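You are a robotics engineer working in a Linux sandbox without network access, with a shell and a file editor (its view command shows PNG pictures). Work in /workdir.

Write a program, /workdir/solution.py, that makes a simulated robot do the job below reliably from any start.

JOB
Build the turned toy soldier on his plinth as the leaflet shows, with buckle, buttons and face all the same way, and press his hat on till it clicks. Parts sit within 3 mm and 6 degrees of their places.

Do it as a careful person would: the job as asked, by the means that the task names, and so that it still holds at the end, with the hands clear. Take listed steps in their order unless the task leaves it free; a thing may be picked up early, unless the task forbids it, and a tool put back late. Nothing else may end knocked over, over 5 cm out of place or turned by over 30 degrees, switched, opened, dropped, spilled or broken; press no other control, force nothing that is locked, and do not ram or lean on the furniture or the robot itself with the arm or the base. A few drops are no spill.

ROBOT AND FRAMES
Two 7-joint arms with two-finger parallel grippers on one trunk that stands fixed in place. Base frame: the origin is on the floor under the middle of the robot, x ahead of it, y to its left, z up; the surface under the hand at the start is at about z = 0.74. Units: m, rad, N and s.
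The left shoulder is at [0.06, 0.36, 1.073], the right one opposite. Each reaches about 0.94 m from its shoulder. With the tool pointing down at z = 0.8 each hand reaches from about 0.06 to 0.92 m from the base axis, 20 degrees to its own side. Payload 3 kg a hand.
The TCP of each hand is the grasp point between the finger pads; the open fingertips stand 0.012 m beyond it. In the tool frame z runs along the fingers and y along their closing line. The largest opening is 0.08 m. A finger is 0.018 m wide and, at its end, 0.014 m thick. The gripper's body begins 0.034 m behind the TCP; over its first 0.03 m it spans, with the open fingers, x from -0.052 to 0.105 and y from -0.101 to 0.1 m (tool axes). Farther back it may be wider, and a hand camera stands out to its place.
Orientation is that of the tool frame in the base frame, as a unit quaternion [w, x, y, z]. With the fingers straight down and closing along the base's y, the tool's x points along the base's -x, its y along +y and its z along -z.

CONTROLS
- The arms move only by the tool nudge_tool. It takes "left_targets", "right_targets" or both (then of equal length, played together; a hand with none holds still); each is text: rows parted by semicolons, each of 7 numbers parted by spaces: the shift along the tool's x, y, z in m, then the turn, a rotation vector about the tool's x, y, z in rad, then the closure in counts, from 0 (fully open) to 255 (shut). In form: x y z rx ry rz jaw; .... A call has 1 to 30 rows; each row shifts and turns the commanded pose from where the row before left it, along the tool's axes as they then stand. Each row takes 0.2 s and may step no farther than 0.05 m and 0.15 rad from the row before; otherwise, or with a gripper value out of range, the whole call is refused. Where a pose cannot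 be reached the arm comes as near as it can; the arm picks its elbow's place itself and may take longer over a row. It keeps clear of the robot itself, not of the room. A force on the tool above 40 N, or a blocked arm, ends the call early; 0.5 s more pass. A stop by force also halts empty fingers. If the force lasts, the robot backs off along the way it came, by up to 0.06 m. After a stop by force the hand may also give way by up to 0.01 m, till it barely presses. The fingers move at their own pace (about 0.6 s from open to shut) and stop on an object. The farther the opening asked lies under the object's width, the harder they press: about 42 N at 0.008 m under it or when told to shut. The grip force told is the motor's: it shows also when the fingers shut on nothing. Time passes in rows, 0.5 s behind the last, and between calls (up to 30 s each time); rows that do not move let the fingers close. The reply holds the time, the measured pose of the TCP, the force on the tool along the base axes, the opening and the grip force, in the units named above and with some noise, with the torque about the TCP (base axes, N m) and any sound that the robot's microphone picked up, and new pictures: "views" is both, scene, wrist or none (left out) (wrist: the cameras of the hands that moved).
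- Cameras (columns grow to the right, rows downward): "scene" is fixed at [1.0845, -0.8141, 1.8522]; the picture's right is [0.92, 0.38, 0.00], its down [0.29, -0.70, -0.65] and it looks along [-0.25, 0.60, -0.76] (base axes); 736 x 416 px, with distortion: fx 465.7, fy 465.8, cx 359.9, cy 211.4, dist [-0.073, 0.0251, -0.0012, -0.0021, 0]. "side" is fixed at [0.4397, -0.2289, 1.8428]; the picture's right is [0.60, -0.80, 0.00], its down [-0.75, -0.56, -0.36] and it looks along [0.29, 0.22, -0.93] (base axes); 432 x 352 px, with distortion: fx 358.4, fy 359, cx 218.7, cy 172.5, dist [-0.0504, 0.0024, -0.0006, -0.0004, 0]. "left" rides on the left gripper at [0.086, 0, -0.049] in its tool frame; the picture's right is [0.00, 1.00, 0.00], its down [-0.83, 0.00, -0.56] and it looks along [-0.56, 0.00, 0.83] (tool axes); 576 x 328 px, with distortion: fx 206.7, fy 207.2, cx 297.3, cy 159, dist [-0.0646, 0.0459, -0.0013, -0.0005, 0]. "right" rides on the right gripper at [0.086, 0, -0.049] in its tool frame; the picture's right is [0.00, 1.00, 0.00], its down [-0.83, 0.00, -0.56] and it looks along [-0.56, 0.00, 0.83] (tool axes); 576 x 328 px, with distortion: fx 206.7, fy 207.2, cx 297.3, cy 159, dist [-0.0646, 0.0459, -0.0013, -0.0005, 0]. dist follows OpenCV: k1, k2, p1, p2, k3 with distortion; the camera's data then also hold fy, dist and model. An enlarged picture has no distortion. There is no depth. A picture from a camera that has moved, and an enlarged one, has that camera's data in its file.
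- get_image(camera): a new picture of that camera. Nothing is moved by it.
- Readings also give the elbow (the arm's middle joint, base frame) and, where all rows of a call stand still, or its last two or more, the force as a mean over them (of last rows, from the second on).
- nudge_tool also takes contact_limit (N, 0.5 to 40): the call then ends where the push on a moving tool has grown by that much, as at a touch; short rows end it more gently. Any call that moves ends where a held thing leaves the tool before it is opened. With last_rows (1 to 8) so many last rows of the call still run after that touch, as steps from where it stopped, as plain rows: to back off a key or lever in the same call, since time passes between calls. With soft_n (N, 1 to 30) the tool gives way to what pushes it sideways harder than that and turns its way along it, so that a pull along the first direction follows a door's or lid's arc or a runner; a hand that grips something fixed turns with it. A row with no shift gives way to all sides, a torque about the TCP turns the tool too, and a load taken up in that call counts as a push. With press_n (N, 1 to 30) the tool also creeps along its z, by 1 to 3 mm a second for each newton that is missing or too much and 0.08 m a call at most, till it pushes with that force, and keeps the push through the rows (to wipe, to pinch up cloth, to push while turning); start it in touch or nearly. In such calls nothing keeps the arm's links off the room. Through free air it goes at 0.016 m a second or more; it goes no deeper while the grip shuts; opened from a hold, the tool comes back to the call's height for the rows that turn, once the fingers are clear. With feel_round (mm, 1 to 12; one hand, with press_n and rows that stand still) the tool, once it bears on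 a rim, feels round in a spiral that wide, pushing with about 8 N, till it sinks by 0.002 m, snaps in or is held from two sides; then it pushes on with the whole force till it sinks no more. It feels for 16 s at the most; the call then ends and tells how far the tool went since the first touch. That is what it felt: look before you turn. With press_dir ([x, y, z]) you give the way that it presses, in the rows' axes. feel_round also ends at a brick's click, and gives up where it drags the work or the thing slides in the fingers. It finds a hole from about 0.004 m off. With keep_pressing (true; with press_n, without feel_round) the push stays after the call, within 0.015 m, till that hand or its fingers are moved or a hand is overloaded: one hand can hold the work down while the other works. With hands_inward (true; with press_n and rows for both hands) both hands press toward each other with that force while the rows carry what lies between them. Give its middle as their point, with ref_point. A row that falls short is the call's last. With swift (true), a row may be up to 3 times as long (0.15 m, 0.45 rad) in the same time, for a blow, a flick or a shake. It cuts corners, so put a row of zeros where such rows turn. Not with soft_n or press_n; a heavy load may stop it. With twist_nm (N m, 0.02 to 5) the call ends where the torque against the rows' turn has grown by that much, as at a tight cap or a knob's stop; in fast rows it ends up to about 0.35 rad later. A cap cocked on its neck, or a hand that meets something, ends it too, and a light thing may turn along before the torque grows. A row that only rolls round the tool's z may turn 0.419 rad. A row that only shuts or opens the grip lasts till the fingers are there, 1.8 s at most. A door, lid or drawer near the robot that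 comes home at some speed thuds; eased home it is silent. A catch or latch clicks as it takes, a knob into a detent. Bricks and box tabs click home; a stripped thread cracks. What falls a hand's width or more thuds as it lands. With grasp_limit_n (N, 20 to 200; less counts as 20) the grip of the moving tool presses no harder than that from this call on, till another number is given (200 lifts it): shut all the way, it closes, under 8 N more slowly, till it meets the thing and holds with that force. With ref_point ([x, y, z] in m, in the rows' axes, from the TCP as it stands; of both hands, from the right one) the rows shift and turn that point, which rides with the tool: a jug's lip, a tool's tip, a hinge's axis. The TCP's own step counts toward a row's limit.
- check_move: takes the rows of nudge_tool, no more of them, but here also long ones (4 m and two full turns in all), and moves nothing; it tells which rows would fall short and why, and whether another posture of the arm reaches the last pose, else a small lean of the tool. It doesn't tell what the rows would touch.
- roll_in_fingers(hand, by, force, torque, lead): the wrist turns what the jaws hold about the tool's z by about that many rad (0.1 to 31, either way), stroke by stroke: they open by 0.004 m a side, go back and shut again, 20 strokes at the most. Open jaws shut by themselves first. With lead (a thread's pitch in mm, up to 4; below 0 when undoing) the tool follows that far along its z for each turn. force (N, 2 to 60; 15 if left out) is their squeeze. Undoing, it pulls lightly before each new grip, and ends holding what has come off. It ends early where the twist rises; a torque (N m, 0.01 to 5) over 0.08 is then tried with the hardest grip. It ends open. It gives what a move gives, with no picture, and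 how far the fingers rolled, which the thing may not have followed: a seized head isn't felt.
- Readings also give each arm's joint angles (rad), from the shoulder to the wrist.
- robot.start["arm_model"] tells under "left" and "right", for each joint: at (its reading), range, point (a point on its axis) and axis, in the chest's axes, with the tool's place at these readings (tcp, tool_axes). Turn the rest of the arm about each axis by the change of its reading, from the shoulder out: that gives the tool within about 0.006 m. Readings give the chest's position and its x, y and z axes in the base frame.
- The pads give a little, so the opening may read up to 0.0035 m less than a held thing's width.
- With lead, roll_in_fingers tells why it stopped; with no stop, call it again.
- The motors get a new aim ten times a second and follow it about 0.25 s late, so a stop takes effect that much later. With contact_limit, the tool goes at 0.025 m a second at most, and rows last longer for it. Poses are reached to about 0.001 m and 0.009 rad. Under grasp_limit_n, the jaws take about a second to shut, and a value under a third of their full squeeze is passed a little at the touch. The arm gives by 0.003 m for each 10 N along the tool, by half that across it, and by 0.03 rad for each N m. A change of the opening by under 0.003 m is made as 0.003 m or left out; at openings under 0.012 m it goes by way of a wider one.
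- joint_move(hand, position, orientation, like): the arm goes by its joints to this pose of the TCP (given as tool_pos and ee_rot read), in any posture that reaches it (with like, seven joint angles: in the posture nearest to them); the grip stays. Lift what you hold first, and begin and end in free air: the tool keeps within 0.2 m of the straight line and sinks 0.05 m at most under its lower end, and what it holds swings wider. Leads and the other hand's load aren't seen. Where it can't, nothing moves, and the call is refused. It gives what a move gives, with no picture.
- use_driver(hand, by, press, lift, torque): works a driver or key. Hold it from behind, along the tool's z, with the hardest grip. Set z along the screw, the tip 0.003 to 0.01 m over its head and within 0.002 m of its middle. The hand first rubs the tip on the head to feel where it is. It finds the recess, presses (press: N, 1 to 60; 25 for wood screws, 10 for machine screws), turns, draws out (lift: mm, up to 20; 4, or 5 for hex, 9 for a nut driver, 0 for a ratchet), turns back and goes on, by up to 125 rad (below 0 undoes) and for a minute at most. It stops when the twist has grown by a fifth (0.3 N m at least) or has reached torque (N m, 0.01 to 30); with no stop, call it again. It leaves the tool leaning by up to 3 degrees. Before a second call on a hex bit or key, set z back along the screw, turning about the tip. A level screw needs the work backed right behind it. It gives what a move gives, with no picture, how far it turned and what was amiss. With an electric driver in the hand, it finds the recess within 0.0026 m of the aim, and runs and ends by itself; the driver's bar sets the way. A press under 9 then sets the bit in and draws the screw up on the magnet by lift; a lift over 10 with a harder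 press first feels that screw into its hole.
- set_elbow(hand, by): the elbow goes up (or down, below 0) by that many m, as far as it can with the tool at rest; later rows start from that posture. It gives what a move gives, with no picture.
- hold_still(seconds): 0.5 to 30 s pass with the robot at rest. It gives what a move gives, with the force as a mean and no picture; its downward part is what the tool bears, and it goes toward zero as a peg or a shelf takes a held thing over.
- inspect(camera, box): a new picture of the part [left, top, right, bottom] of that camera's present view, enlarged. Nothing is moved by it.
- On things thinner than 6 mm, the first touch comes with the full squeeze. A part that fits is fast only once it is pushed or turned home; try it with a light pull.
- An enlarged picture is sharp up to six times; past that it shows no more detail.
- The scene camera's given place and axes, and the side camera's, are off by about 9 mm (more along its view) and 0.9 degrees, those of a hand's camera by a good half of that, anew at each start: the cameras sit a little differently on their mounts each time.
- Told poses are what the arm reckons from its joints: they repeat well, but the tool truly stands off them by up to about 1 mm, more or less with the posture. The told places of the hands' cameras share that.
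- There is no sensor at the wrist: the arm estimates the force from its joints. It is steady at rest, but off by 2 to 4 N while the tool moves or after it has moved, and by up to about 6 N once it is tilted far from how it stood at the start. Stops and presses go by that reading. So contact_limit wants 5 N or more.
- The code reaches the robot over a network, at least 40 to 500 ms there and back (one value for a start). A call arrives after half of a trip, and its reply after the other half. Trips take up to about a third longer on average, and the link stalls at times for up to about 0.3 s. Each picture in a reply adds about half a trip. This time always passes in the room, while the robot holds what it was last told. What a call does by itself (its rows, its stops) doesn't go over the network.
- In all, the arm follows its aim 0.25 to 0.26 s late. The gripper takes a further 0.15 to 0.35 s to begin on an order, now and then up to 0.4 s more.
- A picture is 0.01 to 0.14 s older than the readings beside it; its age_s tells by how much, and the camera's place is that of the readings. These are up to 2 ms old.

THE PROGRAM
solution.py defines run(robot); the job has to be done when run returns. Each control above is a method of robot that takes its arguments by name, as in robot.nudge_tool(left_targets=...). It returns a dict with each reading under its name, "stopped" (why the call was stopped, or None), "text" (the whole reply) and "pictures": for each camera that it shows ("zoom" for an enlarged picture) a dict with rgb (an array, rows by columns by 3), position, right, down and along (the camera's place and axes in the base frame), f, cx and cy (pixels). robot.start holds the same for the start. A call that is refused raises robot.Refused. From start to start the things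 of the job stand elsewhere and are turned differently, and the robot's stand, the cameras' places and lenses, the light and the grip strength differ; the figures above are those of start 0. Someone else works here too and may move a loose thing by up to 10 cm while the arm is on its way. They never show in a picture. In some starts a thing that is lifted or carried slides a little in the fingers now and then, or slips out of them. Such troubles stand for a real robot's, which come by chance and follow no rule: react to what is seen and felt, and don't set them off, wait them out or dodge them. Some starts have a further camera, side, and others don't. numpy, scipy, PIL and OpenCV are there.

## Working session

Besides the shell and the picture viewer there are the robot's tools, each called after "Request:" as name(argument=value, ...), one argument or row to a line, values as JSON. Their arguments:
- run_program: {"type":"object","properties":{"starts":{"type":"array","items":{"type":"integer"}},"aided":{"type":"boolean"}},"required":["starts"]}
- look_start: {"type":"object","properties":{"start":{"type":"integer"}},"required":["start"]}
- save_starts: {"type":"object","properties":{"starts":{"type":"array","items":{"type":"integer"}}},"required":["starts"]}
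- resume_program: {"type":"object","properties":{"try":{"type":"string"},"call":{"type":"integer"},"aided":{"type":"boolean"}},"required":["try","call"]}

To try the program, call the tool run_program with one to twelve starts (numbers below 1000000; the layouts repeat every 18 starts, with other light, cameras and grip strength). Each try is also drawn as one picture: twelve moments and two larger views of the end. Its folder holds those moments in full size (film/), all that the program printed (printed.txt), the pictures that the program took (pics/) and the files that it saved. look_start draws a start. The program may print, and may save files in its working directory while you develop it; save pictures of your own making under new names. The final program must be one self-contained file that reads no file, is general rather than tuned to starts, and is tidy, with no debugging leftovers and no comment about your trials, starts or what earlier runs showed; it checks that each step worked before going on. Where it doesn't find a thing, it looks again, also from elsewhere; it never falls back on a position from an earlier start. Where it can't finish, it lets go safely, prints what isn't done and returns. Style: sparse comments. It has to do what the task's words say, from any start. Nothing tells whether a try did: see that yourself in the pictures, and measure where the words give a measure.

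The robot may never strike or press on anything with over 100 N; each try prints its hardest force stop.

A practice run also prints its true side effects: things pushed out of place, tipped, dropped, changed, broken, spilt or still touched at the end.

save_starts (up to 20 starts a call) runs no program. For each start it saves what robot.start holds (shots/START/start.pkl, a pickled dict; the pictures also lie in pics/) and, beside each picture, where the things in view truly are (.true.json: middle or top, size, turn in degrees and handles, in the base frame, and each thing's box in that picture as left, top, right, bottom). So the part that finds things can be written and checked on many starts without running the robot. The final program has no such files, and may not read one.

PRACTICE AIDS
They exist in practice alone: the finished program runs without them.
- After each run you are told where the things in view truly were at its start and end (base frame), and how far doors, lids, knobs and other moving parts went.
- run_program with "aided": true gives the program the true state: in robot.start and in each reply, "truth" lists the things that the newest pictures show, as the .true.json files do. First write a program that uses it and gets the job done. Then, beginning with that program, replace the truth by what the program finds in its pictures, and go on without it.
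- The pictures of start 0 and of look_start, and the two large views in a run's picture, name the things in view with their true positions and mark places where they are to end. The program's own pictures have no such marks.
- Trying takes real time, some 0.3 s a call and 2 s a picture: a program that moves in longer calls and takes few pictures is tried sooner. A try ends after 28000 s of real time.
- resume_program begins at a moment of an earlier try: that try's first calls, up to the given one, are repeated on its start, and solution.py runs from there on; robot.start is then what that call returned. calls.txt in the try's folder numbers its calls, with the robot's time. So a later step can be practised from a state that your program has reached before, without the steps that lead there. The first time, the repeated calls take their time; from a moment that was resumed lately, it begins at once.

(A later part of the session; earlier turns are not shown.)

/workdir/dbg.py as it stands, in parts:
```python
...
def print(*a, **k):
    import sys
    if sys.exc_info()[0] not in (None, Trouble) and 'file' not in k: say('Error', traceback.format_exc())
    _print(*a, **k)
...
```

```bash
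cd /workdir; sed -i "/plan_drag/d" dbg.py; ./mk.sh; python3 -c "import solution; print('ok')"; cat dbg.py; cat mk.sh sm.sh
```

```text
ok


# ================= development only
import pickle, time, traceback
np.set_printoptions(precision=1, suppress=True, linewidth=200)
ALL = []; LOG = []; VIEWS = []; NOTE = open('log.txt', 'w'); CLOCK = [0.0]
def say(*a):
    print(f'{CLOCK[0]:6.1f}', *a, file=NOTE, flush=True)
def _wrap(owner, name, after=None, before=None):
    f = getattr(owner, name) if isinstance(owner, type) else owner[name]
    def g(*a, **k):
        if before: before(*a, **k)
        r = f(*a, **k)
        if after: after(r, *a, **k)
        return r
    setattr(owner, name, g) if isinstance(owner, type) else owner.__setitem__(name, g)
def _blk(v):
    out = []
    for sh, T in v.blockers:
        n = [k for k, s in SHAPES.items() if s is sh] or (['rack'] if sh is RACK else [round(2e3 * (abs(sh.solids[0].frame[1, 3]) - 0.007))])
        out.append((n[0], T))
    return out
def _pic(v, h, *a, **k):
    v.n = len(VIEWS); ALL[:] = ALL[-6:] + [v]; VIEWS.append(dict(jpg=cv2.imencode('.png', v.rgb)[1], f=v.f, c=v.centre, camera=v.camera, tool=v.tool, wood=v.wood, blk=_blk(v), h=h.name, q=h.q, t=CLOCK[0]))
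_wrap(Hand, 'picture', _pic)
def _note(h, reply):
    CLOCK[0] = reply['clock']; r = reply['stopped']
    if r: say('  STOP', h.name, r[:90])
    for line in reply['text'].splitlines():
        if any(w in line.lower() for w in ('click', 'thud', 'sound', 'heard', 'short')) and CLOCK[0] > 0: say('  TEXT', line[:200])
_wrap(Hand, 'note', before=_note)
def _delta(T, T0, axes=np.eye(3)): return f'd {axes.T @ (T[:3,3]-T0[:3,3])*1e3} r {axes.T @ rotvec(T[:3,:3]@T0[:3,:3].T)/DEG}'
def _meas(r, th, views, doubt, slack=0, axes=np.eye(3), *a):
    ns = [getattr(v, 'n', None) or [u.n for u in ALL if u.rgb is v.rgb][0] for v in views]
    LOG.append(('measure', th.kind if th.kind in KINDS else th.shape.spec, ns, th.T, r[0], r[1]))
    m = pose(th.shape.middle)
    say('  measure', len(LOG) - 1, th.kind, ns, f'{r[1]:.2f}', _delta(r[0] @ m, (th.T if th.kind in KINDS else np.eye(4)) @ m, axes))
QUIET = [0]
_wrap(globals(), 'measure', lambda *a, **k: QUIET[0] or _meas(*a, **k))
def _held(r, th, view, usual):
    QUIET[0] = 0; LOG.append(('held', th.kind, [view.n], th.T, r[0], r[1])); m = pose(th.shape.middle)
    say('  held', len(LOG) - 1, th.kind, [view.n], f'{r[1]:.2f}', _delta(r[0] @ m, th.T @ m, view.tool[:3, :3]))
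_wrap(globals(), 'measure_held', _held, lambda *a: QUIET.__setitem__(0, 1))
class Spy:
    def __init__(self, robot): self.robot = robot
    def __getattr__(self, n): return getattr(self.robot, n)
    def joint_move(self, **k):
        h = [h for h in JOB[0].hands if h.name == k['hand']][0]; q0 = h.q
        try: r = self.robot.joint_move(**k)
        except self.robot.Refused as e:
            say('REFUSED', str(e)[:100], k['hand'], q0.round(2).tolist(), np.round(k['like'], 2).tolist(), np.round(k['position'], 3).tolist()); raise
        q = np.array(r[k['hand'] + '_joint angles'])
        if abs(q - k['like']).max() > .12 or r['stopped']: say('  ASTRAY', k['hand'], q0.round(2).tolist(), np.round(k['like'], 2).tolist(), q.round(2).tolist(), r[k['hand'] + '_tool_pos'])
        return r
def _route(r, h, goal): len(r) > 1 and say('  route', len(r), f'{time.process_time() - CPU[0]:.1f}s', bool(h.load), [(T[:3, 3] * 1e3).round().tolist() for T in h.chain.forward(np.r_[[h.q], r])[0]])
CPU = [0]
_wrap(Hand, 'route', _route, lambda *a: CPU.__setitem__(0, time.process_time()))
_print = print
def print(*a, **k):
    import sys
    if sys.exc_info()[0] not in (None, Trouble) and 'file' not in k: say('Error', traceback.format_exc())
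    _print(*a, **k)
def _pin(r, th, views):
    LOG.append(('pin', th.kind, [v.n for v in views], th.T, r.T, r.score))
    say('  pin', len(LOG) - 1, th.kind, [v.n for v in views], f'{r.score:.2f}', *((r.middle * 1e3, f'tilt {angle_between(r.T[:3,2],UP)/DEG:.1f} yaw {heading(r.T[:3,0])/DEG:.1f}') if r.T is not None else ()))
_wrap(globals(), 'pin_down', _pin)
def _glide(r, h, *goals, **k):
    if 'contact_limit' in k or 'press_n' in k :
        say('  glide', k or '', 'tcp', h.tcp[:3, 3] * 1e3, 'miss', _delta(h.tcp, goals[-1]), 'F', h.force, f'w {h.width*1e3:.1f}')
_wrap(Hand, 'glide', _glide)
def _home(r, h, goal, point=np.zeros(3)): say('  homed', (apply(h.tcp, point) - apply(goal, point)) * 1e3, 'F', h.force)
_wrap(Hand, 'home_in', _home)
def _plan(r, h, th, *a):
    say('PLAN', h.name, th.kind, None if r is None else f'cost {r.cost:.2f} rough {r.rough} w {r.grips.width*1e3:.0f} open {r.opening*1e3:.0f} toolz {(th.T@r.take)[:3,2].round(2).tolist()} -> {(r.end@r.grip)[:3,2].round(2).tolist()} end {r.end[:3,3]*1e3}')
_wrap(globals(), 'plan_step', _plan); _wrap(globals(), 'plan_shift', _plan)
for _n in [n for n in vars(Job) if not n.startswith('_') and n not in ('use', 'built', 'loose', 'seat', 'shift_stack', 'stack', 'nearest_hand', 'builder', 'over_seat', 'close_in', 'lift', 'keep_to', 'locate_stack', 'check_hold', 'build', 'height', 'lower')]:
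    _wrap(Job, _n, before=lambda *a, _n=_n, **k: say(_n, *[x.kind for x in a if hasattr(x, 'kind')]))
def _stock(r, job, *a):
    say('  wall', job.room.wall, *[f'\n      {t.kind} {t.score:.2f} {t.middle*1e3} tilt {angle_between(t.T[:3,2],UP)/DEG:.0f}' for t in job.room.things if not t.built or t.kind == 'plinth'])
_wrap(Job, 'take_stock', _stock)
JOB = []
def _asm(r, a, things, shown): a.spec = [(t.kind, t.T.copy(), t in shown) for t in things]
_wrap(Assembly, '__init__', _asm)
_wrap(globals(), 'seat_error', lambda r, th, seat: say(f'  seat error {th.kind} {r[0]*1e3:.1f} {r[1]*1e3:.1f} {r[2]/DEG:.1f}') if r[0] < .02 else 0)
_wrap(globals(), 'plan_onward', lambda r, h, *a: say('ONWARD', r and (r.cost, r.end[:3, 3] * 1e3)))
def _open(r, h, w, **k): say(f'  open {w*1e3:.0f} -> {h.width*1e3:.1f}') if w < .079 else 0
_wrap(Hand, 'open_to', _open)
_wrap(Job, '__init__', lambda r, j, robot: JOB.append(j))
def _trouble(self, *a):
    say('TROUBLE', *a); Exception.__init__(self, *a)
Trouble.__init__ = _trouble
_run = run
def run(robot):
    t0 = time.time(); c0 = time.process_time()
    try:
        _run(Spy(robot))
    except Exception:
        say(traceback.format_exc()); print(traceback.format_exc()[-300:])
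    finally:
        print(f'done {JOB[0].done} clock {CLOCK[0]:.0f} real {time.time()-t0:.0f} cpu {time.process_time()-c0:.0f} views {len(VIEWS)}')
        pickle.dump(dict(log=LOG, views=VIEWS, things=[(t.kind, t.T, t.built, t.berth) for t in JOB[0].room.things], mounts=[h.mount for h in JOB[0].hands]), open('dbg.pkl', 'wb'))
_wrap(globals(), 'measure_spin', lambda r, th, v: (QUIET.__setitem__(0, 0), LOG.append(('spin', th.kind, [[u.n for u in ALL if u.rgb is v[0].rgb][0]], th.T, th.T @ pose(R=rot_z(r[0])), r[1])), say(f'  spin {len(LOG) - 1} {th.kind} {r[0]/DEG:.1f} share {r[1]:.2f} yaw {heading(th.T[:3,0])/DEG + r[0]/DEG:.1f}')), lambda *a: QUIET.__setitem__(0, 1))
_wrap(Job, 'face_error', lambda r, *a: say(f'  FACE {r/DEG:.1f}'))
_wrap(globals(), 'refitted', lambda r, th, v: say(f'  refit {th.kind} {len(v)} {r.score:.2f}', _delta(r.T, th.T)) if len(v) < 6 else 0)
#!/bin/bash
cd /workdir; for f in src/*.py; do cat $f; echo; echo; done > solution.py; [ "$1" = final ] || cat dbg.py >> solution.py; python3 -m py_compile solution.py
#!/bin/bash
# summary of runs
for d in runs/$1_start*; do echo "== $d $(tail -1 $d/printed.txt)"; grep "TEXT\|REFUSED\|ASTRAY\|STOP\|TROUBLE\|ONWARD\|Error\|PLAN.*\(None\|True\|cost [2-9]\)" $d/log.txt | sed 's/stopped in row//; s/(left hand)//; s/(right hand)//; s/: the force on the tool changed.*/ touch/; s/toolz.*//' | cut -c1-100 | tr -s ' ' | tr '\n' '|'; echo; done
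```

Request:
run_program(
  starts=[90,91,92,93,94,95,96,97,98,99],
)

```text
start 90: the program ran to its end; ended at 1381 s after 933 calls; force stops 0; side effects: none; picture: runs/031_start90/film.png
truly, at the start (base frame, m): dowelled plinth middle [0.694, 0.064, 0.787], turned 148.0 degrees; boot middle [0.618, 0.276, 0.762], turned -117.0 degrees; trouser leg middle [0.615, 0.342, 0.766], turned 70.0 degrees; boot middle [0.633, 0.473, 0.753], turned 121.0 degrees; trouser leg middle [0.82, 0.458, 0.751], turned 0.0 degrees; coat skirt middle [0.747, 0.203, 0.768], turned -88.0 degrees; belt middle [0.759, 0.39, 0.753], turned -120.0 degrees; buttoned chest middle [0.889, 0.418, 0.77], turned 75.0 degrees; shoulder yoke middle [0.734, 0.46, 0.751], turned -169.0 degrees; arm middle [0.895, -0.366, 0.749], turned 145.0 degrees; arm middle [0.795, -0.172, 0.758], turned -146.0 degrees; painted head middle [0.652, -0.212, 0.774], turned 152.0 degrees; hat brim middle [0.657, -0.343, 0.759], turned -93.0 degrees; plume middle [0.82, -0.3, 0.768], turned 102.0 degrees; tall hat middle [0.757, -0.383, 0.766], turned 172.0 degrees; soldier body board middle [0.74, 0.303, 0.744], turned -90.0 degrees
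truly, at the end (base frame, m): dowelled plinth middle [0.694, 0.064, 0.787], turned 147.0 degrees; boot middle [0.705, 0.057, 0.775], turned -160.0 degrees; trouser leg middle [0.706, 0.056, 0.805], turned -3.0 degrees; boot middle [0.683, 0.071, 0.775], turned -116.0 degrees; trouser leg middle [0.683, 0.071, 0.805], turned -178.0 degrees; coat skirt middle [0.694, 0.063, 0.841], turned 147.0 degrees; belt middle [0.695, 0.063, 0.844], turned -33.0 degrees; buttoned chest middle [0.695, 0.063, 0.874], turned -34.0 degrees; shoulder yoke middle [0.694, 0.063, 0.902], turned 144.0 degrees; arm middle [0.664, 0.085, 0.876], turned 56.0 degrees; arm middle [0.724, 0.042, 0.876], turned -150.0 degrees; painted head middle [0.695, 0.063, 0.925], turned -33.0 degrees; hat brim middle [0.695, 0.063, 0.936], turned -94.0 degrees; plume middle [0.695, 0.063, 0.98], turned 127.0 degrees; tall hat middle [0.695, 0.063, 0.956], turned -176.0 degrees
Looking again: the part has slipped out of the fingers
Looking again: the part has slipped out of the fingers
done 14 clock 1381 real 2167 cpu 260 views 233

start 91: the program ran to its end; ended at 1409 s after 885 calls; force stops 0; side effects: none; picture: runs/031_start91/film.png
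truly, at the start (base frame, m): dowelled plinth middle [0.744, -0.025, 0.787], turned -84.0 degrees; boot middle [0.582, 0.156, 0.762], turned -99.0 degrees; trouser leg middle [0.736, 0.334, 0.766], turned 140.0 degrees; boot middle [0.644, 0.244, 0.762], turned -95.0 degrees; trouser leg middle [0.671, 0.41, 0.751], turned 178.0 degrees; coat skirt middle [0.72, 0.191, 0.768], turned -83.0 degrees; belt middle [0.83, 0.404, 0.744], turned -110.0 degrees; buttoned chest middle [0.91, 0.269, 0.765], turned -32.0 degrees; shoulder yoke middle [0.743, 0.262, 0.76], turned 5.0 degrees; arm middle [0.92, -0.285, 0.748], turned -138.0 degrees; arm middle [0.942, -0.425, 0.748], turned -169.0 degrees; painted head middle [0.647, -0.251, 0.774], turned -57.0 degrees; hat brim middle [0.665, -0.393, 0.759], turned -90.0 degrees; plume middle [0.818, -0.466, 0.759], turned 93.0 degrees; tall hat middle [0.761, -0.429, 0.766], turned -41.0 degrees; soldier head board middle [0.74, -0.308, 0.758], turned -90.0 degrees
truly, at the end (base frame, m): dowelled plinth middle [0.744, -0.025, 0.787], turned -85.0 degrees; boot middle [0.745, -0.039, 0.775], turned 173.0 degrees; trouser leg middle [0.745, -0.039, 0.805], turned 147.0 degrees; boot middle [0.743, -0.012, 0.775], turned 74.0 degrees; trouser leg middle [0.743, -0.011, 0.805], turned -168.0 degrees; coat skirt middle [0.744, -0.025, 0.841], turned -85.0 degrees; belt middle [0.744, -0.025, 0.844], turned -85.0 degrees; buttoned chest middle [0.744, -0.025, 0.874], turned -85.0 degrees; shoulder yoke middle [0.744, -0.026, 0.902], turned 95.0 degrees; arm middle [0.741, 0.01, 0.876], turned 37.0 degrees; arm middle [0.747, -0.063, 0.876], turned -54.0 degrees; painted head middle [0.744, -0.026, 0.925], turned -85.0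 degrees; hat brim middle [0.744, -0.026, 0.936], turned -42.0 degrees; plume middle [0.744, -0.026, 0.98], turned 156.0 degrees; tall hat middle [0.744, -0.026, 0.956], turned 6.0 degrees
done 14 clock 1409 real 2050 cpu 231 views 207

start 92: the program ran to its end; ended at 1088 s after 789 calls; force stops 0; side effects: none; picture: runs/031_start92/film.png
truly, at the start (base frame, m): dowelled plinth middle [0.724, -0.02, 0.787], turned -90.0 degrees; boot middle [0.641, 0.154, 0.762], turned -63.0 degrees; trouser leg middle [0.767, 0.341, 0.766], turned 116.0 degrees; boot middle [0.637, 0.235, 0.762], turned 149.0 degrees; trouser leg middle [0.638, 0.421, 0.757], turned -114.0 degrees; coat skirt middle [0.727, 0.163, 0.768], turned -87.0 degrees; belt middle [0.758, 0.273, 0.753], turned -115.0 degrees; buttoned chest middle [0.904, 0.244, 0.765], turned -95.0 degrees; shoulder yoke middle [0.855, 0.354, 0.76], turned -163.0 degrees; arm middle [0.93, -0.306, 0.748], turned -122.0 degrees; arm middle [0.857, -0.184, 0.755], turned -167.0 degrees; painted head middle [0.611, -0.177, 0.774], turned -41.0 degrees; hat brim middle [0.665, -0.393, 0.759], turned -90.0 degrees; plume middle [0.753, -0.327, 0.768], turned 81.0 degrees; tall hat middle [0.777, -0.377, 0.766], turned -114.0 degrees; soldier body board middle [0.74, 0.253, 0.744], turned -90.0 degrees
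truly, at the end (base frame, m): dowelled plinth middle [0.723, -0.02, 0.787], turned -90.0 degrees; boot middle [0.723, -0.034, 0.775], turned -96.0 degrees; trouser leg middle [0.723, -0.034, 0.805], turned 127.0 degrees; boot middle [0.723, -0.007, 0.775], turned -116.0 degrees; trouser leg middle [0.723, -0.007, 0.805], turned 139.0 degrees; coat skirt middle [0.723, -0.02, 0.841], turned -91.0 degrees; belt middle [0.723, -0.02, 0.844], turned -91.0 degrees; buttoned chest middle [0.724, -0.02, 0.874], turned -91.0 degrees; shoulder yoke middle [0.724, -0.02, 0.902], turned -92.0 degrees; arm middle [0.725, 0.017, 0.876], turned 63.0 degrees; arm middle [0.723, -0.057, 0.876], turned -172.0 degrees; painted head middle [0.724, -0.02, 0.925], turned -91.0 degrees; hat brim middle [0.724, -0.02, 0.936], turned -31.0 degrees; plume middle [0.724, -0.02, 0.98], turned 124.0 degrees; tall hat middle [0.724, -0.02, 0.956], turned -45.0 degrees
done 14 clock 1088 real 1806 cpu 205 views 195

start 93: the program ran to its end; ended at 1210 s after 844 calls; force stops 0; side effects: none; picture: runs/031_start93/film.png
truly, at the start (base frame, m): dowelled plinth middle [0.732, -0.019, 0.787], turned -50.0 degrees; boot middle [0.606, 0.31, 0.762], turned -165.0 degrees; trouser leg middle [0.846, 0.258, 0.766], turned 65.0 degrees; boot middle [0.59, 0.39, 0.751], turned -98.0 degrees; trouser leg middle [0.864, 0.418, 0.751], turned -15.0 degrees; coat skirt middle [0.593, 0.1, 0.759], turned -123.0 degrees; belt middle [0.743, 0.396, 0.753], turned 110.0 degrees; buttoned chest middle [0.79, 0.163, 0.774], turned 57.0 degrees; shoulder yoke middle [0.8, 0.332, 0.76], turned -104.0 degrees; arm middle [0.869, -0.293, 0.757], turned 6.0 degrees; arm middle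 [0.904, -0.195, 0.748], turned -156.0 degrees; painted head middle [0.574, -0.361, 0.765], turned -40.0 degrees; hat brim middle [0.665, -0.393, 0.759], turned -90.0 degrees; plume middle [0.789, -0.321, 0.768], turned 169.0 degrees; tall hat middle [0.843, -0.426, 0.766], turned 23.0 degrees; soldier body board middle [0.73, 0.295, 0.744], turned -106.0 degrees
truly, at the end (base frame, m): dowelled plinth middle [0.731, -0.019, 0.787], turned -50.0 degrees; boot middle [0.74, -0.03, 0.775], turned -106.0 degrees; trouser leg middle [0.74, -0.029, 0.805], turned 106.0 degrees; boot middle [0.722, -0.009, 0.775], turned 74.0 degrees; trouser leg middle [0.723, -0.009, 0.805], turned 33.0 degrees; coat skirt middle [0.732, -0.019, 0.841], turned 130.0 degrees; belt middle [0.732, -0.019, 0.844], turned -50.0 degrees; buttoned chest middle [0.732, -0.019, 0.874], turned -50.0 degrees; shoulder yoke middle [0.732, -0.019, 0.902], turned -49.0 degrees; arm middle [0.709, 0.008, 0.876], turned 23.0 degrees; arm middle [0.756, -0.047, 0.876], turned -3.0 degrees; painted head middle [0.732, -0.019, 0.925], turned -49.0 degrees; hat brim middle [0.732, -0.019, 0.936], turned -29.0 degrees; plume middle [0.732, -0.019, 0.98], turned -134.0 degrees; tall hat middle [0.732, -0.019, 0.956], turned 55.0 degrees
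done 14 clock 1210 real 1967 cpu 232 views 203

start 94: the program ran to its end; ended at 1582 s after 829 calls; force stops 0; side effects: none; picture: runs/031_start94/film.png
truly, at the start (base frame, m): dowelled plinth middle [0.728, 0.097, 0.787], turned 162.0 degrees; boot middle [0.698, 0.25, 0.762], turned 119.0 degrees; trouser leg middle [0.617, 0.378, 0.766], turned -5.0 degrees; boot middle [0.651, 0.527, 0.753], turned 110.0 degrees; trouser leg middle [0.622, 0.498, 0.751], turned -177.0 degrees; coat skirt middle [0.584, 0.246, 0.765], turned 151.0 degrees; belt middle [0.736, 0.402, 0.753], turned -4.0 degrees; buttoned chest middle [0.827, 0.229, 0.774], turned -37.0 degrees; shoulder yoke middle [0.818, 0.503, 0.757], turned 116.0 degrees; arm middle [0.874, -0.159, 0.757], turned 171.0 degrees; arm middle [0.854, -0.061, 0.754], turned 156.0 degrees; painted head middle [0.61, -0.365, 0.765], turned 139.0 degrees; hat brim middle [0.665, -0.293, 0.759], turned -90.0 degrees; plume middle [0.723, -0.387, 0.747], turned 117.0 degrees; tall hat middle [0.828, -0.33, 0.766], turned -81.0 degrees; soldier head board middle [0.74, -0.208, 0.758], turned -90.0 degrees
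truly, at the end (base frame, m): dowelled plinth middle [0.728, 0.097, 0.787], turned 162.0 degrees; boot middle [0.741, 0.092, 0.775], turned 146.0 degrees; trouser leg middle [0.741, 0.093, 0.805], turned -55.0 degrees; boot middle [0.715, 0.1, 0.775], turned -72.0 degrees; trouser leg middle [0.716, 0.1, 0.805], turned 169.0 degrees; coat skirt middle [0.729, 0.096, 0.841], turned 163.0 degrees; belt middle [0.729, 0.096, 0.844], turned -17.0 degrees; buttoned chest middle [0.729, 0.096, 0.874], turned -17.0 degrees; shoulder yoke middle [0.729, 0.096, 0.902], turned 162.0 degrees; arm middle [0.694, 0.107, 0.876], turned 153.0 degrees; arm middle [0.763, 0.084, 0.876], turned -176.0 degrees; painted head middle [0.728, 0.095, 0.925], turned -19.0 degrees; hat brim middle [0.728, 0.095, 0.936], turned -33.0 degrees; plume middle [0.728, 0.095, 0.98], turned 68.0 degrees; tall hat middle [0.728, 0.095, 0.956], turned -26.0 degrees
done 14 clock 1582 real 2150 cpu 213 views 199

start 95: the program ran to its end; ended at 1518 s after 815 calls; force stops 0; side effects: none; picture: runs/031_start95/film.png
truly, at the start (base frame, m): dowelled plinth middle [0.707, -0.02, 0.787], turned 158.0 degrees; boot middle [0.574, 0.195, 0.753], turned -12.0 degrees; trouser leg middle [0.861, 0.303, 0.766], turned -107.0 degrees; boot middle [0.624, 0.337, 0.762], turned 93.0 degrees; trouser leg middle [0.635, 0.397, 0.757], turned -94.0 degrees; coat skirt middle [0.6, 0.115, 0.765], turned 114.0 degrees; belt middle [0.758, 0.323, 0.753], turned -118.0 degrees; buttoned chest middle [0.827, 0.196, 0.774], turned 3.0 degrees; shoulder yoke middle [0.864, 0.399, 0.751], turned -153.0 degrees; arm middle [0.889, -0.33, 0.755], turned -79.0 degrees; arm middle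 [0.897, -0.371, 0.753], turned -122.0 degrees; painted head middle [0.566, -0.2, 0.765], turned 33.0 degrees; hat brim middle [0.674, -0.39, 0.759], turned -88.0 degrees; plume middle [0.787, -0.43, 0.768], turned 28.0 degrees; tall hat middle [0.787, -0.298, 0.766], turned 169.0 degrees; soldier head board middle [0.746, -0.303, 0.758], turned -88.0 degrees
truly, at the end (base frame, m): dowelled plinth middle [0.705, -0.02, 0.787], turned 159.0 degrees; boot middle [0.718, -0.025, 0.775], turned -43.0 degrees; trouser leg middle [0.718, -0.025, 0.805], turned 32.0 degrees; boot middle [0.693, -0.015, 0.775], turned -86.0 degrees; trouser leg middle [0.692, -0.015, 0.805], turned -146.0 degrees; coat skirt middle [0.705, -0.02, 0.841], turned 159.0 degrees; belt middle [0.705, -0.02, 0.844], turned -21.0 degrees; buttoned chest middle [0.705, -0.02, 0.874], turned -21.0 degrees; shoulder yoke middle [0.704, -0.02, 0.902], turned 159.0 degrees; arm middle [0.67, -0.007, 0.876], turned 54.0 degrees; arm middle [0.738, -0.033, 0.876], turned -151.0 degrees; painted head middle [0.705, -0.02, 0.925], turned -21.0 degrees; hat brim middle [0.705, -0.02, 0.936], turned -44.0 degrees; plume middle [0.704, -0.02, 0.98], turned 44.0 degrees; tall hat middle [0.705, -0.02, 0.956], turned -137.0 degrees
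Looking again: the boot has moved
done 14 clock 1517 real 2107 cpu 231 views 210

start 96: the program ran to its end; ended at 1177 s after 782 calls; force stops 0; side effects: none; picture: runs/031_start96/film.png
truly, at the start (base frame, m): dowelled plinth middle [0.73, -0.081, 0.787], turned 126.0 degrees; boot middle [0.577, 0.147, 0.751], turned 94.0 degrees; trouser leg middle [0.774, 0.28, 0.766], turned 35.0 degrees; boot middle [0.645, 0.356, 0.753], turned -74.0 degrees; trouser leg middle [0.859, 0.244, 0.766], turned 1.0 degrees; coat skirt middle [0.652, 0.083, 0.768], turned -60.0 degrees; belt middle [0.743, 0.359, 0.744], turned 114.0 degrees; buttoned chest middle [0.862, 0.057, 0.77], turned -111.0 degrees; shoulder yoke middle [0.869, 0.341, 0.758], turned 94.0 degrees; arm middle [0.785, -0.256, 0.758], turned -150.0 degrees; arm middle [0.873, -0.246, 0.758], turned -178.0 degrees; painted head middle [0.686, -0.314, 0.774], turned -88.0 degrees; hat brim middle [0.683, -0.437, 0.759], turned -86.0 degrees; plume middle [0.709, -0.511, 0.759], turned -72.0 degrees; tall hat middle [0.755, -0.395, 0.766], turned 136.0 degrees; soldier body board middle [0.74, 0.203, 0.744], turned -90.0 degrees
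truly, at the end (base frame, m): dowelled plinth middle [0.73, -0.081, 0.787], turned 126.0 degrees; boot middle [0.738, -0.092, 0.775], turned -3.0 degrees; trouser leg middle [0.722, -0.07, 0.805], turned -49.0 degrees; boot middle [0.723, -0.07, 0.775], turned 118.0 degrees; trouser leg middle [0.738, -0.092, 0.805], turned -46.0 degrees; coat skirt middle [0.731, -0.081, 0.841], turned -54.0 degrees; belt middle [0.731, -0.081, 0.844], turned -54.0 degrees; buttoned chest middle [0.731, -0.081, 0.874], turned -55.0 degrees; shoulder yoke middle [0.731, -0.081, 0.902], turned 126.0 degrees; arm middle [0.753, -0.111, 0.876], turned -155.0 degrees; arm middle [0.711, -0.052, 0.876], turned 141.0 degrees; painted head middle [0.732, -0.081, 0.925], turned -53.0 degrees; hat brim middle [0.732, -0.082, 0.936], turned -18.0 degrees; plume middle [0.732, -0.082, 0.98], turned -14.0 degrees; tall hat middle [0.732, -0.081, 0.956], turned 170.0 degrees
done 14 clock 1177 real 1827 cpu 202 views 187

start 97: the program ran to its end; ended at 1334 s after 859 calls; force stops 0; side effects: none; picture: runs/031_start97/film.png
truly, at the start (base frame, m): dowelled plinth middle [0.672, -0.037, 0.787], turned -156.0 degrees; boot middle [0.575, 0.382, 0.753], turned 3.0 degrees; trouser leg middle [0.644, 0.297, 0.766], turned -121.0 degrees; boot middle [0.757, 0.414, 0.751], turned 167.0 degrees; trouser leg middle [0.752, 0.309, 0.766], turned -108.0 degrees; coat skirt middle [0.607, 0.217, 0.767], turned -168.0 degrees; belt middle [0.682, 0.396, 0.752], turned -82.0 degrees; buttoned chest middle [0.85, 0.11, 0.771], turned -140.0 degrees; shoulder yoke middle [0.863, 0.301, 0.76], turned -178.0 degrees; arm middle [0.908, -0.303, 0.748], turned 140.0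 degrees; arm middle [0.828, -0.185, 0.757], turned -71.0 degrees; painted head middle [0.609, -0.226, 0.774], turned -123.0 degrees; hat brim middle [0.665, -0.393, 0.759], turned -90.0 degrees; plume middle [0.801, -0.461, 0.759], turned 161.0 degrees; tall hat middle [0.778, -0.362, 0.766], turned 97.0 degrees; soldier head board middle [0.74, -0.308, 0.758], turned -90.0 degrees
truly, at the end (base frame, m): dowelled plinth middle [0.671, -0.037, 0.787], turned -156.0 degrees; boot middle [0.659, -0.043, 0.775], turned -120.0 degrees; trouser leg middle [0.659, -0.043, 0.805], turned -122.0 degrees; boot middle [0.684, -0.032, 0.775], turned -100.0 degrees; trouser leg middle [0.684, -0.032, 0.805], turned -80.0 degrees; coat skirt middle [0.672, -0.037, 0.841], turned -157.0 degrees; belt middle [0.672, -0.037, 0.844], turned -157.0 degrees; buttoned chest middle [0.672, -0.038, 0.874], turned -157.0 degrees; shoulder yoke middle [0.672, -0.038, 0.902], turned -157.0 degrees; arm middle [0.706, -0.023, 0.876], turned -173.0 degrees; arm middle [0.639, -0.052, 0.876], turned -171.0 degrees; painted head middle [0.672, -0.038, 0.925], turned -156.0 degrees; hat brim middle [0.672, -0.038, 0.936], turned -28.0 degrees; plume middle [0.672, -0.038, 0.98], turned 173.0 degrees; tall hat middle [0.672, -0.038, 0.956], turned 155.0 degrees
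Looking again: the part has slipped out of the fingers
done 14 clock 1334 real 1919 cpu 208 views 210

start 98: the program ran to its end; ended at 2329 s after 1359 calls; force stops 0; side effects: none; picture: runs/031_start98/film.png
truly, at the start (base frame, m): dowelled plinth middle [0.646, 0.037, 0.787], turned 161.0 degrees; boot middle [0.567, 0.331, 0.753], turned 170.0 degrees; trouser leg middle [0.627, 0.475, 0.757], turned 178.0 degrees; boot middle [0.78, 0.455, 0.751], turned -178.0 degrees; trouser leg middle [0.747, 0.453, 0.751], turned -2.0 degrees; coat skirt middle [0.758, 0.189, 0.768], turned 19.0 degrees; belt middle [0.646, 0.313, 0.753], turned 140.0 degrees; buttoned chest middle [0.857, 0.16, 0.772], turned 67.0 degrees; shoulder yoke middle [0.865, 0.413, 0.76], turned -177.0 degrees; arm middle [0.882, -0.217, 0.754], turned 105.0 degrees; arm middle [0.887, -0.35, 0.756], turned -57.0 degrees; painted head middle [0.675, -0.189, 0.774], turned -170.0 degrees; hat brim middle [0.684, -0.38, 0.759], turned -78.0 degrees; plume middle [0.73, -0.268, 0.768], turned -149.0 degrees; tall hat middle [0.654, -0.312, 0.766], turned 7.0 degrees; soldier head board middle [0.74, -0.282, 0.758], turned -78.0 degrees
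truly, at the end (base frame, m): dowelled plinth middle [0.648, 0.038, 0.787], turned 161.0 degrees; boot middle [0.661, 0.034, 0.775], turned -129.0 degrees; trouser leg middle [0.635, 0.043, 0.805], turned 138.0 degrees; boot middle [0.636, 0.043, 0.775], turned 95.0 degrees; trouser leg middle [0.661, 0.034, 0.805], turned 21.0 degrees; coat skirt middle [0.648, 0.038, 0.841], turned -18.0 degrees; belt middle [0.648, 0.039, 0.844], turned -18.0 degrees; buttoned chest middle [0.649, 0.038, 0.874], turned -18.0 degrees; shoulder yoke middle [0.648, 0.038, 0.902], turned 162.0 degrees; arm middle [0.613, 0.05, 0.876], turned -153.0 degrees; arm middle [0.683, 0.027, 0.876], turned -133.0 degrees; painted head middle [0.648, 0.038, 0.925], turned -17.0 degrees; hat brim middle [0.648, 0.039, 0.936], turned -55.0 degrees; plume middle [0.648, 0.038, 0.98], turned -93.0 degrees; tall hat middle [0.648, 0.038, 0.956], turned 69.0 degrees
Looking again: the part has slipped out of the fingers
Looking again: the part has slipped out of the fingers
Looking again: the chest has moved
Looking again: the chest has moved
Looking again: the chest has moved
Looking again: the chest has moved
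Looking again: the chest has moved
Looking again: the chest has moved
Looking again: the chest has moved
done 14 clock 2329 real 3117 cpu 612 views 361

start 99: the program ran to its end; ended at 1183 s after 841 calls; force stops 0; side effects: none; picture: runs/031_start99/film.png
truly, at the start (base frame, m): dowelled plinth middle [0.76, 0.068, 0.787], turned -28.0 degrees; boot middle [0.578, 0.413, 0.753], turned 68.0 degrees; trouser leg middle [0.632, 0.453, 0.766], turned -15.0 degrees; boot middle [0.714, 0.383, 0.762], turned 45.0 degrees; trouser leg middle [0.787, 0.507, 0.757], turned -113.0 degrees; coat skirt middle [0.75, 0.245, 0.768], turned 139.0 degrees; belt middle [0.648, 0.375, 0.753], turned 113.0 degrees; buttoned chest middle [0.863, 0.234, 0.774], turned 139.0 degrees; shoulder yoke middle [0.866, 0.388, 0.76], turned -59.0 degrees; arm middle [0.925, -0.215, 0.748], turned -160.0 degrees; arm middle [0.788, -0.072, 0.748], turned -72.0 degrees; painted head middle [0.633, -0.274, 0.774], turned 122.0 degrees; hat brim middle [0.661, -0.341, 0.759], turned -81.0 degrees; plume middle [0.737, -0.349, 0.768], turned -150.0 degrees; tall hat middle [0.745, -0.249, 0.766], turned 54.0 degrees; soldier head board middle [0.721, -0.245, 0.758], turned -81.0 degrees
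truly, at the end (base frame, m): dowelled plinth middle [0.76, 0.069, 0.787], turned -28.0 degrees; boot middle [0.748, 0.075, 0.775], turned -84.0 degrees; trouser leg middle [0.772, 0.063, 0.805], turned -73.0 degrees; boot middle [0.772, 0.062, 0.775], turned 126.0 degrees; trouser leg middle [0.748, 0.075, 0.805], turned 175.0 degrees; coat skirt middle [0.76, 0.069, 0.841], turned 152.0 degrees; belt middle [0.76, 0.069, 0.844], turned -28.0 degrees; buttoned chest middle [0.759, 0.07, 0.874], turned -28.0 degrees; shoulder yoke middle [0.759, 0.07, 0.902], turned -28.0 degrees; arm middle [0.726, 0.086, 0.876], turned -140.0 degrees; arm middle [0.791, 0.052, 0.876], turned -13.0 degrees; painted head middle [0.759, 0.07, 0.925], turned -28.0 degrees; hat brim middle [0.758, 0.07, 0.936], turned -50.0 degrees; plume middle [0.758, 0.07, 0.98], turned -116.0 degrees; tall hat middle [0.759, 0.07, 0.956], turned 59.0 degrees
done 14 clock 1183 real 1971 cpu 216 views 198
```

```bash
cd /workdir; ./sm.sh 031 | sed 's/ASTRAY[^|]*|/A|/g' | cut -c1-1000; grep FACE runs/031*/log.txt | tr -s ' ' | cut -c10- | tr '\n' ';'
```

```text
== runs/031_start90 done 14 clock 1381 real 2167 cpu 260 views 233
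 481.7 A| 485.6 STOP left stopped : the held thing left the tool; the commanded pose is now the measured | 485.6 TROUBLE the part has slipped out of the fingers| 659.3 STOP left 3 : the held thing left the tool; the commanded pose is now the | 659.3 TROUBLE the part has slipped out of the fingers| 672.5 A| 683.2 A| 778.3 ONWARD (np.float64(0.06076105129453029), array([693.9, 64.5, 849.6]))| 947.8 PLAN right arm None| 947.8 PLAN right arm cost 3.59 rough True w 21 open 28 |1256.2 STOP right 15 touch|1256.2 TEXT heard: snap|
== runs/031_start91 done 14 clock 1409 real 2050 cpu 231 views 207
 480.8 PLAN left belt None| 480.8 PLAN right belt None| 480.8 PLAN left belt cost 1.93 rough True w 49 open 59 | 800.1 PLAN right arm None| 800.1 PLAN right arm cost 3.27 rough True w 21 open 44 | 854.7 PLAN right arm None| 854.7 PLAN right arm cost 5.45 rough True w 72 open 80 |1117.4 ONWARD (np.float64(0.06456324512773091), array([744.7, -25.5, 902.2]))|1287.3 STOP right 15 touch|1287.3 TEXT heard: snap|1367.8 ONWARD (np.float64(0.1364741506926159), array([744.6, -25.6, 963.6]))|
== runs/031_start92 done 14 clock 1088 real 1806 cpu 205 views 195
 706.4 PLAN right arm None| 706.4 PLAN right arm cost 3.11 rough True w 21 open 35 |1005.5 TEXT heard: snap|1049.7 ONWARD (np.float64(0.2405244099285112), array([724.6, -19.8, 962.1]))|
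== runs/031_start93 done 14 clock 1210 real 1967 cpu 232 views 203
 490.2 STOP left 8 touch| 491.8 STOP left 5 touch| 694.1 PLAN right arm None| 694.1 PLAN right arm cost 4.74 rough True w 72 open 80 | 745.1 A| 807.9 PLAN right arm None| 807.9 PLAN right arm cost 4.33 rough True w 72 open 80 |1125.5 STOP right 15 touch|1125.5 TEXT heard: snap|
== runs/031_start94 done 14 clock 1582 real 2150 cpu 213 views 199
 875.6 PLAN right arm None| 875.6 PLAN left arm None| 875.6 PLAN right arm cost 4.43 rough True w 21 open 28 |1027.2 PLAN right arm None|1027.2 PLAN left arm None|1027.2 PLAN right arm cost 4.44 rough True w 72 open 80 |1443.0 STOP right 15 touch|1443.0 TEXT heard: snap|
== runs/031_start95 done 14 clock 1517 real 2107 cpu 231 views 210
 123.6 TROUBLE the boot has moved| 921.8 PLAN right arm None| 921.8 PLAN right arm cost 3.53 rough True w 13 open 20 |1409.8 TEXT heard: snap|
== runs/031_start96 done 14 clock 1177 real 1827 cpu 202 views 187
 91.4 PLAN left boot cost 2.00 rough False w 24 open 31 | 104.3 A| 804.7 PLAN right arm cost 2.81 rough False w 21 open 28 |1085.2 TEXT heard: snap|
== runs/031_start97 done 14 clock 1334 real 1919 cpu 208 views 210
 207.8 A| 209.5 STOP left stopped : the held thing left the tool; the commanded pose is now the measured | 209.5 TEXT heard: thud| 209.5 TROUBLE the part has slipped out of the fingers| 256.0 PLAN right boot cost 2.92 rough False w 24 open 31 | 718.3 STOP left 7 touch| 893.4 PLAN right arm None| 893.4 PLAN right arm cost 4.79 rough True w 13 open 26 |1232.9 STOP right 14 touch|1232.9 TEXT heard: snap|
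== runs/031_start98 done 14 clock 2329 real 3117 cpu 612 views 361
 135.2 STOP left 8 touch| 136.8 STOP left 4 touch| 191.4 PLAN left boot None| 191.4 PLAN left boot cost 3.70 rough True w 26 open 34 | 568.8 A| 570.5 STOP left stopped : the held thing left the tool; the commanded pose is now the measured | 570.5 TROUBLE the part has slipped out of the fingers| 744.5 A| 750.1 STOP left stopped : the held thing left the tool; the commanded pose is now the measured | 750.1 TROUBLE the part has slipped out of the fingers| 760.3 A| 840.2 PLAN left chest None| 840.2 PLAN left chest cost 4.07 rough True w 52 open 62 | 867.9 TROUBLE the chest has moved| 937.4 PLAN left chest None| 937.4 PLAN left chest cost 3.10 rough True w 52 open 62 | 963.5 TROUBLE the chest has moved|1031.7 PLAN left chest None|1031.7 PLAN left chest cost 3.69 rough True w 52 open 62 |1056.7 TROUBLE the chest has moved|1066.1 A|1127.2 PLAN left chest None|1127.2 PLAN left chest cost 5.94 rough True w 52 open 62 |1157.7 TROUBLE the chest has moved|1229.6 PLAN left chest None|1229.6 PLAN le
== runs/031_start99 done 14 clock 1183 real 1971 cpu 216 views 198
 192.4 A| 335.3 STOP left 8 touch| 740.8 PLAN right arm None| 740.8 PLAN left arm None| 740.8 PLAN right arm cost 5.32 rough True w 72 open 80 |1052.1 TEXT heard: snap|
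start90/log.txt:1277.4 FACE -2.7;start90/log.txt:1307.5 FACE 0.1;start91/log.txt:1301.3 FACE 11.0;start91/log.txt:1330.4 FACE 0.3;start92/log.txt:1018.5 FACE 0.1;start93/log.txt:1138.1 FACE 0.9;start94/log.txt:1472.8 FACE -1.9;start95/log.txt:1428.5 FACE -0.4;start96/log.txt:1100.5 FACE 1.0;start97/log.txt:1255.4 FACE 0.5;start98/log.txt:2248.9 FACE 1.3;start99/log.txt:1076.1 FACE 2.9;start99/log.txt:1100.6 FACE 0.7;
```

```bash
cd /workdir; grep -n "chest" runs/031_start98/log.txt | cut -c1-190 | head -90
```

```text
18:      chest 0.30 [863.1 161.8 767.3] tilt 5 
284:      chest 0.30 [863.1 161.8 767.3] tilt 5 
332: 689.9 do_step chest
333: 689.9 study chest
334: 694.5   pin 98 chest [117] 0.73 [859.3 160.9 771.3] tilt 19.1 yaw 67.7
335: 704.2   pin 99 chest [117, 118] 0.73 [859.  160.7 771.2] tilt 19.2 yaw 67.6
336: 715.7   pin 100 chest [117, 118, 119] 0.72 [859.  160.7 771.2] tilt 19.1 yaw 67.5
337: 715.7 PLAN left chest cost 0.22 rough False w 52 open 62 toolz [0.33, 0.19, -0.93] -> [-0.11, -0.32, -0.94] end [649.5  39.2 849.9]
338: 715.7 grasp chest
340: 730.3   measure 101 chest [120] 0.65 d [ 0.1 -0.4 -0.1] r [-0.  -0.1 -0.1]
341: 730.3   measure 102 chest [120] 0.65 d [ 0. -0.  0.] r [-0. -0. -0.]
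346: 738.2   measure 103 chest [120, 121] 0.70 d [ 0.  -0.1 -0. ] r [-0.  -0.1 -0. ]
347: 738.2   measure 104 chest [121] 0.72 d [ 0. -0. -0.] r [ 0. -0. -0.]
349: 743.3 build_in chest
350: 744.5   held 105 chest [122] 0.73 d [ 0.  -0.1  0. ] r [-0.2  0.   0.1]
375:      chest 0.54 [823.7 153.7 762.1] tilt 168
376: 774.9 do_step chest
377: 774.9 study chest
378: 810.9   pin 106 chest [135] 0.44 [824.4 153.1 760. ] tilt 171.8 yaw -106.1
379: 821.2   pin 107 chest [135, 136] 0.41 [824.  153.2 760.4] tilt 164.9 yaw 179.9
380: 840.2   pin 108 chest [135, 136, 137] 0.34 [824.2 154.  760.9] tilt 164.6 yaw -84.5
381: 840.2 PLAN left chest None
382: 840.2 shift chest
383: 840.2 PLAN left chest cost 4.07 rough True w 52 open 62 toolz [0.07, -0.7, -0.71] -> [-0.49, 0.07, -0.87] end [704.8 266.  777.6]
384: 840.2 grasp chest
387: 860.2   measure 109 chest [138] 0.39 d [-0.1 -0.1 -0.6] r [ 0.3  0.  -0. ]
388: 860.2   measure 110 chest [138] 0.42 d [-0.2  0.2 -0.2] r [0.8 0.2 0.5]
389: 860.2   measure 111 chest [138] 0.41 d [-0.  0. -0.] r [0. 0. 0.]
394: 867.9   measure 112 chest [138, 139] 0.35 d [0.3 0.1 0.4] r [-0.1  0.1  0.1]
395: 867.9   measure 113 chest [138, 139] 0.31 d [0.3 0.1 0.5] r [ 0.1  0.1 -0.2]
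396: 867.9   measure 114 chest [139] 0.43 d [ 0.2 -0.   0. ] r [0. 0. 0.]
397: 867.9 TROUBLE the chest has moved
414:      chest 0.34 [824.  154.2 760.7] tilt 164 
417: 892.5 do_step chest
418: 892.5 study chest
419: 908.4   pin 115 chest [152] 0.40 [824.3 153.3 760.1] tilt 166.0 yaw -174.2
420: 918.4   pin 116 chest [152, 153] 0.34 [824.5 154.4 761.1] tilt 162.3 yaw -76.8
421: 937.4   pin 117 chest [152, 153, 154] 0.29 [824.1 153.7 760.9] tilt 164.3 yaw -118.8
422: 937.4 PLAN left chest None
423: 937.4 shift chest
424: 937.4 PLAN left chest cost 3.10 rough True w 52 open 62 toolz [0.45, -0.57, -0.69] -> [-0.5, 0.02, -0.87] end [705.1 328.6 780.3]
425: 937.4 grasp chest
428: 963.5   measure 118 chest [155] 0.39 d [-0.3  0.2 -0.5] r [0.2 0.1 0. ]
429: 963.5   measure 119 chest [155] 0.37 d [-0.2  0.3 -0.4] r [ 0.4 -0.  -0. ]
430: 963.5   measure 120 chest [155] 0.39 d [ 0. -0. -0.] r [ 0. -0. -0.]
431: 963.5 TROUBLE the chest has moved
448:      chest 0.29 [824.1 153.7 760.9] tilt 164 
451: 988.2 do_step chest
452: 988.2 study chest
453:1004.2   pin 121 chest [168] 0.44 [824.8 153.3 759.9] tilt 166.6 yaw -84.9
454:1014.2   pin 122 chest [168, 169] 0.39 [824.1 153.  760.1] tilt 166.3 yaw -174.9
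455:1031.7   pin 123 chest [168, 169, 170] 0.36 [824.3 153.7 760.7] tilt 166.3 yaw -82.5
456:1031.7 PLAN left chest None
457:1031.7 shift chest
458:1031.7 PLAN left chest cost 3.69 rough True w 52 open 62 toolz [0.69, -0.13, -0.72] -> [-0.63, -0.13, -0.77] end [689.7 484.7 771.3]
459:1031.7 grasp chest
462:1056.7   measure 124 chest [171] 0.39 d [-0.1 -0.1 -0.6] r [0.1 0.1 0. ]
463:1056.7   measure 125 chest [171] 0.40 d [-0.1 -0.  -0.6] r [0.3 0.2 0.1]
464:1056.7   measure 126 chest [171] 0.38 d [-0.   0.  -0.1] r [0. 0. 0.]
465:1056.7 TROUBLE the chest has moved
483:      chest 0.36 [824.3 153.7 760.7] tilt 166 
486:1080.1 do_step chest
487:1080.1 study chest
488:1096.4   pin 127 chest [184] 0.42 [825.5 153.8 759.3] tilt 167.7 yaw -73.1
489:1107.4   pin 128 chest [184, 185] 0.32 [824.  153.2 760.7] tilt 163.3 yaw 161.2
490:1127.2   pin 129 chest [184, 185, 186] 0.31 [824.6 153.8 760.9] tilt 164.7 yaw -79.2
491:1127.2 PLAN left chest None
492:1127.2 shift chest
493:1127.2 PLAN left chest cost 5.94 rough True w 52 open 62 toolz [0.0, -0.73, -0.69] -> [-0.4, -0.3, -0.87] end [760.5 269.5 778.1]
494:1127.2 grasp chest
497:1149.3   measure 130 chest [187] 0.41 d [0.7 0.3 0.5] r [-0.1 -0.   0.1]
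498:1149.3   measure 131 chest [187] 0.41 d [0.  0.1 0.2] r [ 0. -0.  0.]
503:1157.7   measure 132 chest [187, 188] 0.38 d [ 0.3 -0.4  1.1] r [-0.1  0.   0.2]
504:1157.7   measure 133 chest [187, 188] 0.38 d [-0.6  0.3  0.9] r [0.4 0.5 0.4]
505:1157.7   measure 134 chest [188] 0.71 d [-0.2 -0.4  0.5] r [0. 0. 0.]
506:1157.7 TROUBLE the chest has moved
523:      chest 0.31 [825.2 154.1 761.4] tilt 165 
526:1182.9 do_step chest
527:1182.9 study chest
528:1199.4   pin 135 chest [201] 0.44 [824.3 153.  759.9] tilt 166.1 yaw -160.9
529:1210.0   pin 136 chest [201, 202] 0.35 [824.7 154.2 761. ] tilt 162.3 yaw -80.6
530:1229.6   pin 137 chest [201, 202, 203] 0.29 [824.  153.5 760.8] tilt 163.7 yaw -169.9
531:1229.6 PLAN left chest None
532:1229.6 shift chest
533:1229.6 PLAN left chest cost 4.84 rough True w 52 open 62 toolz [0.09, -0.39, -0.92] -> [0.05, 0.76, -0.64] end [738.3 290.  778.8]
534:1229.6 grasp chest
537:1250.8   measure 138 chest [204] 0.29 d [-0.5  0.8 -0.1] r [-0.2 -0.2 -0.1]
538:1250.8   measure 139 chest [204] 0.35 d [0.3 0.5 0.2] r [-1.  -0.7 -0.3]
539:1250.8   measure 140 chest [204] 0.34 d [0.  0.1 0.1] r [-0. -0. -0.]
540:1250.8 TROUBLE the chest has moved
```

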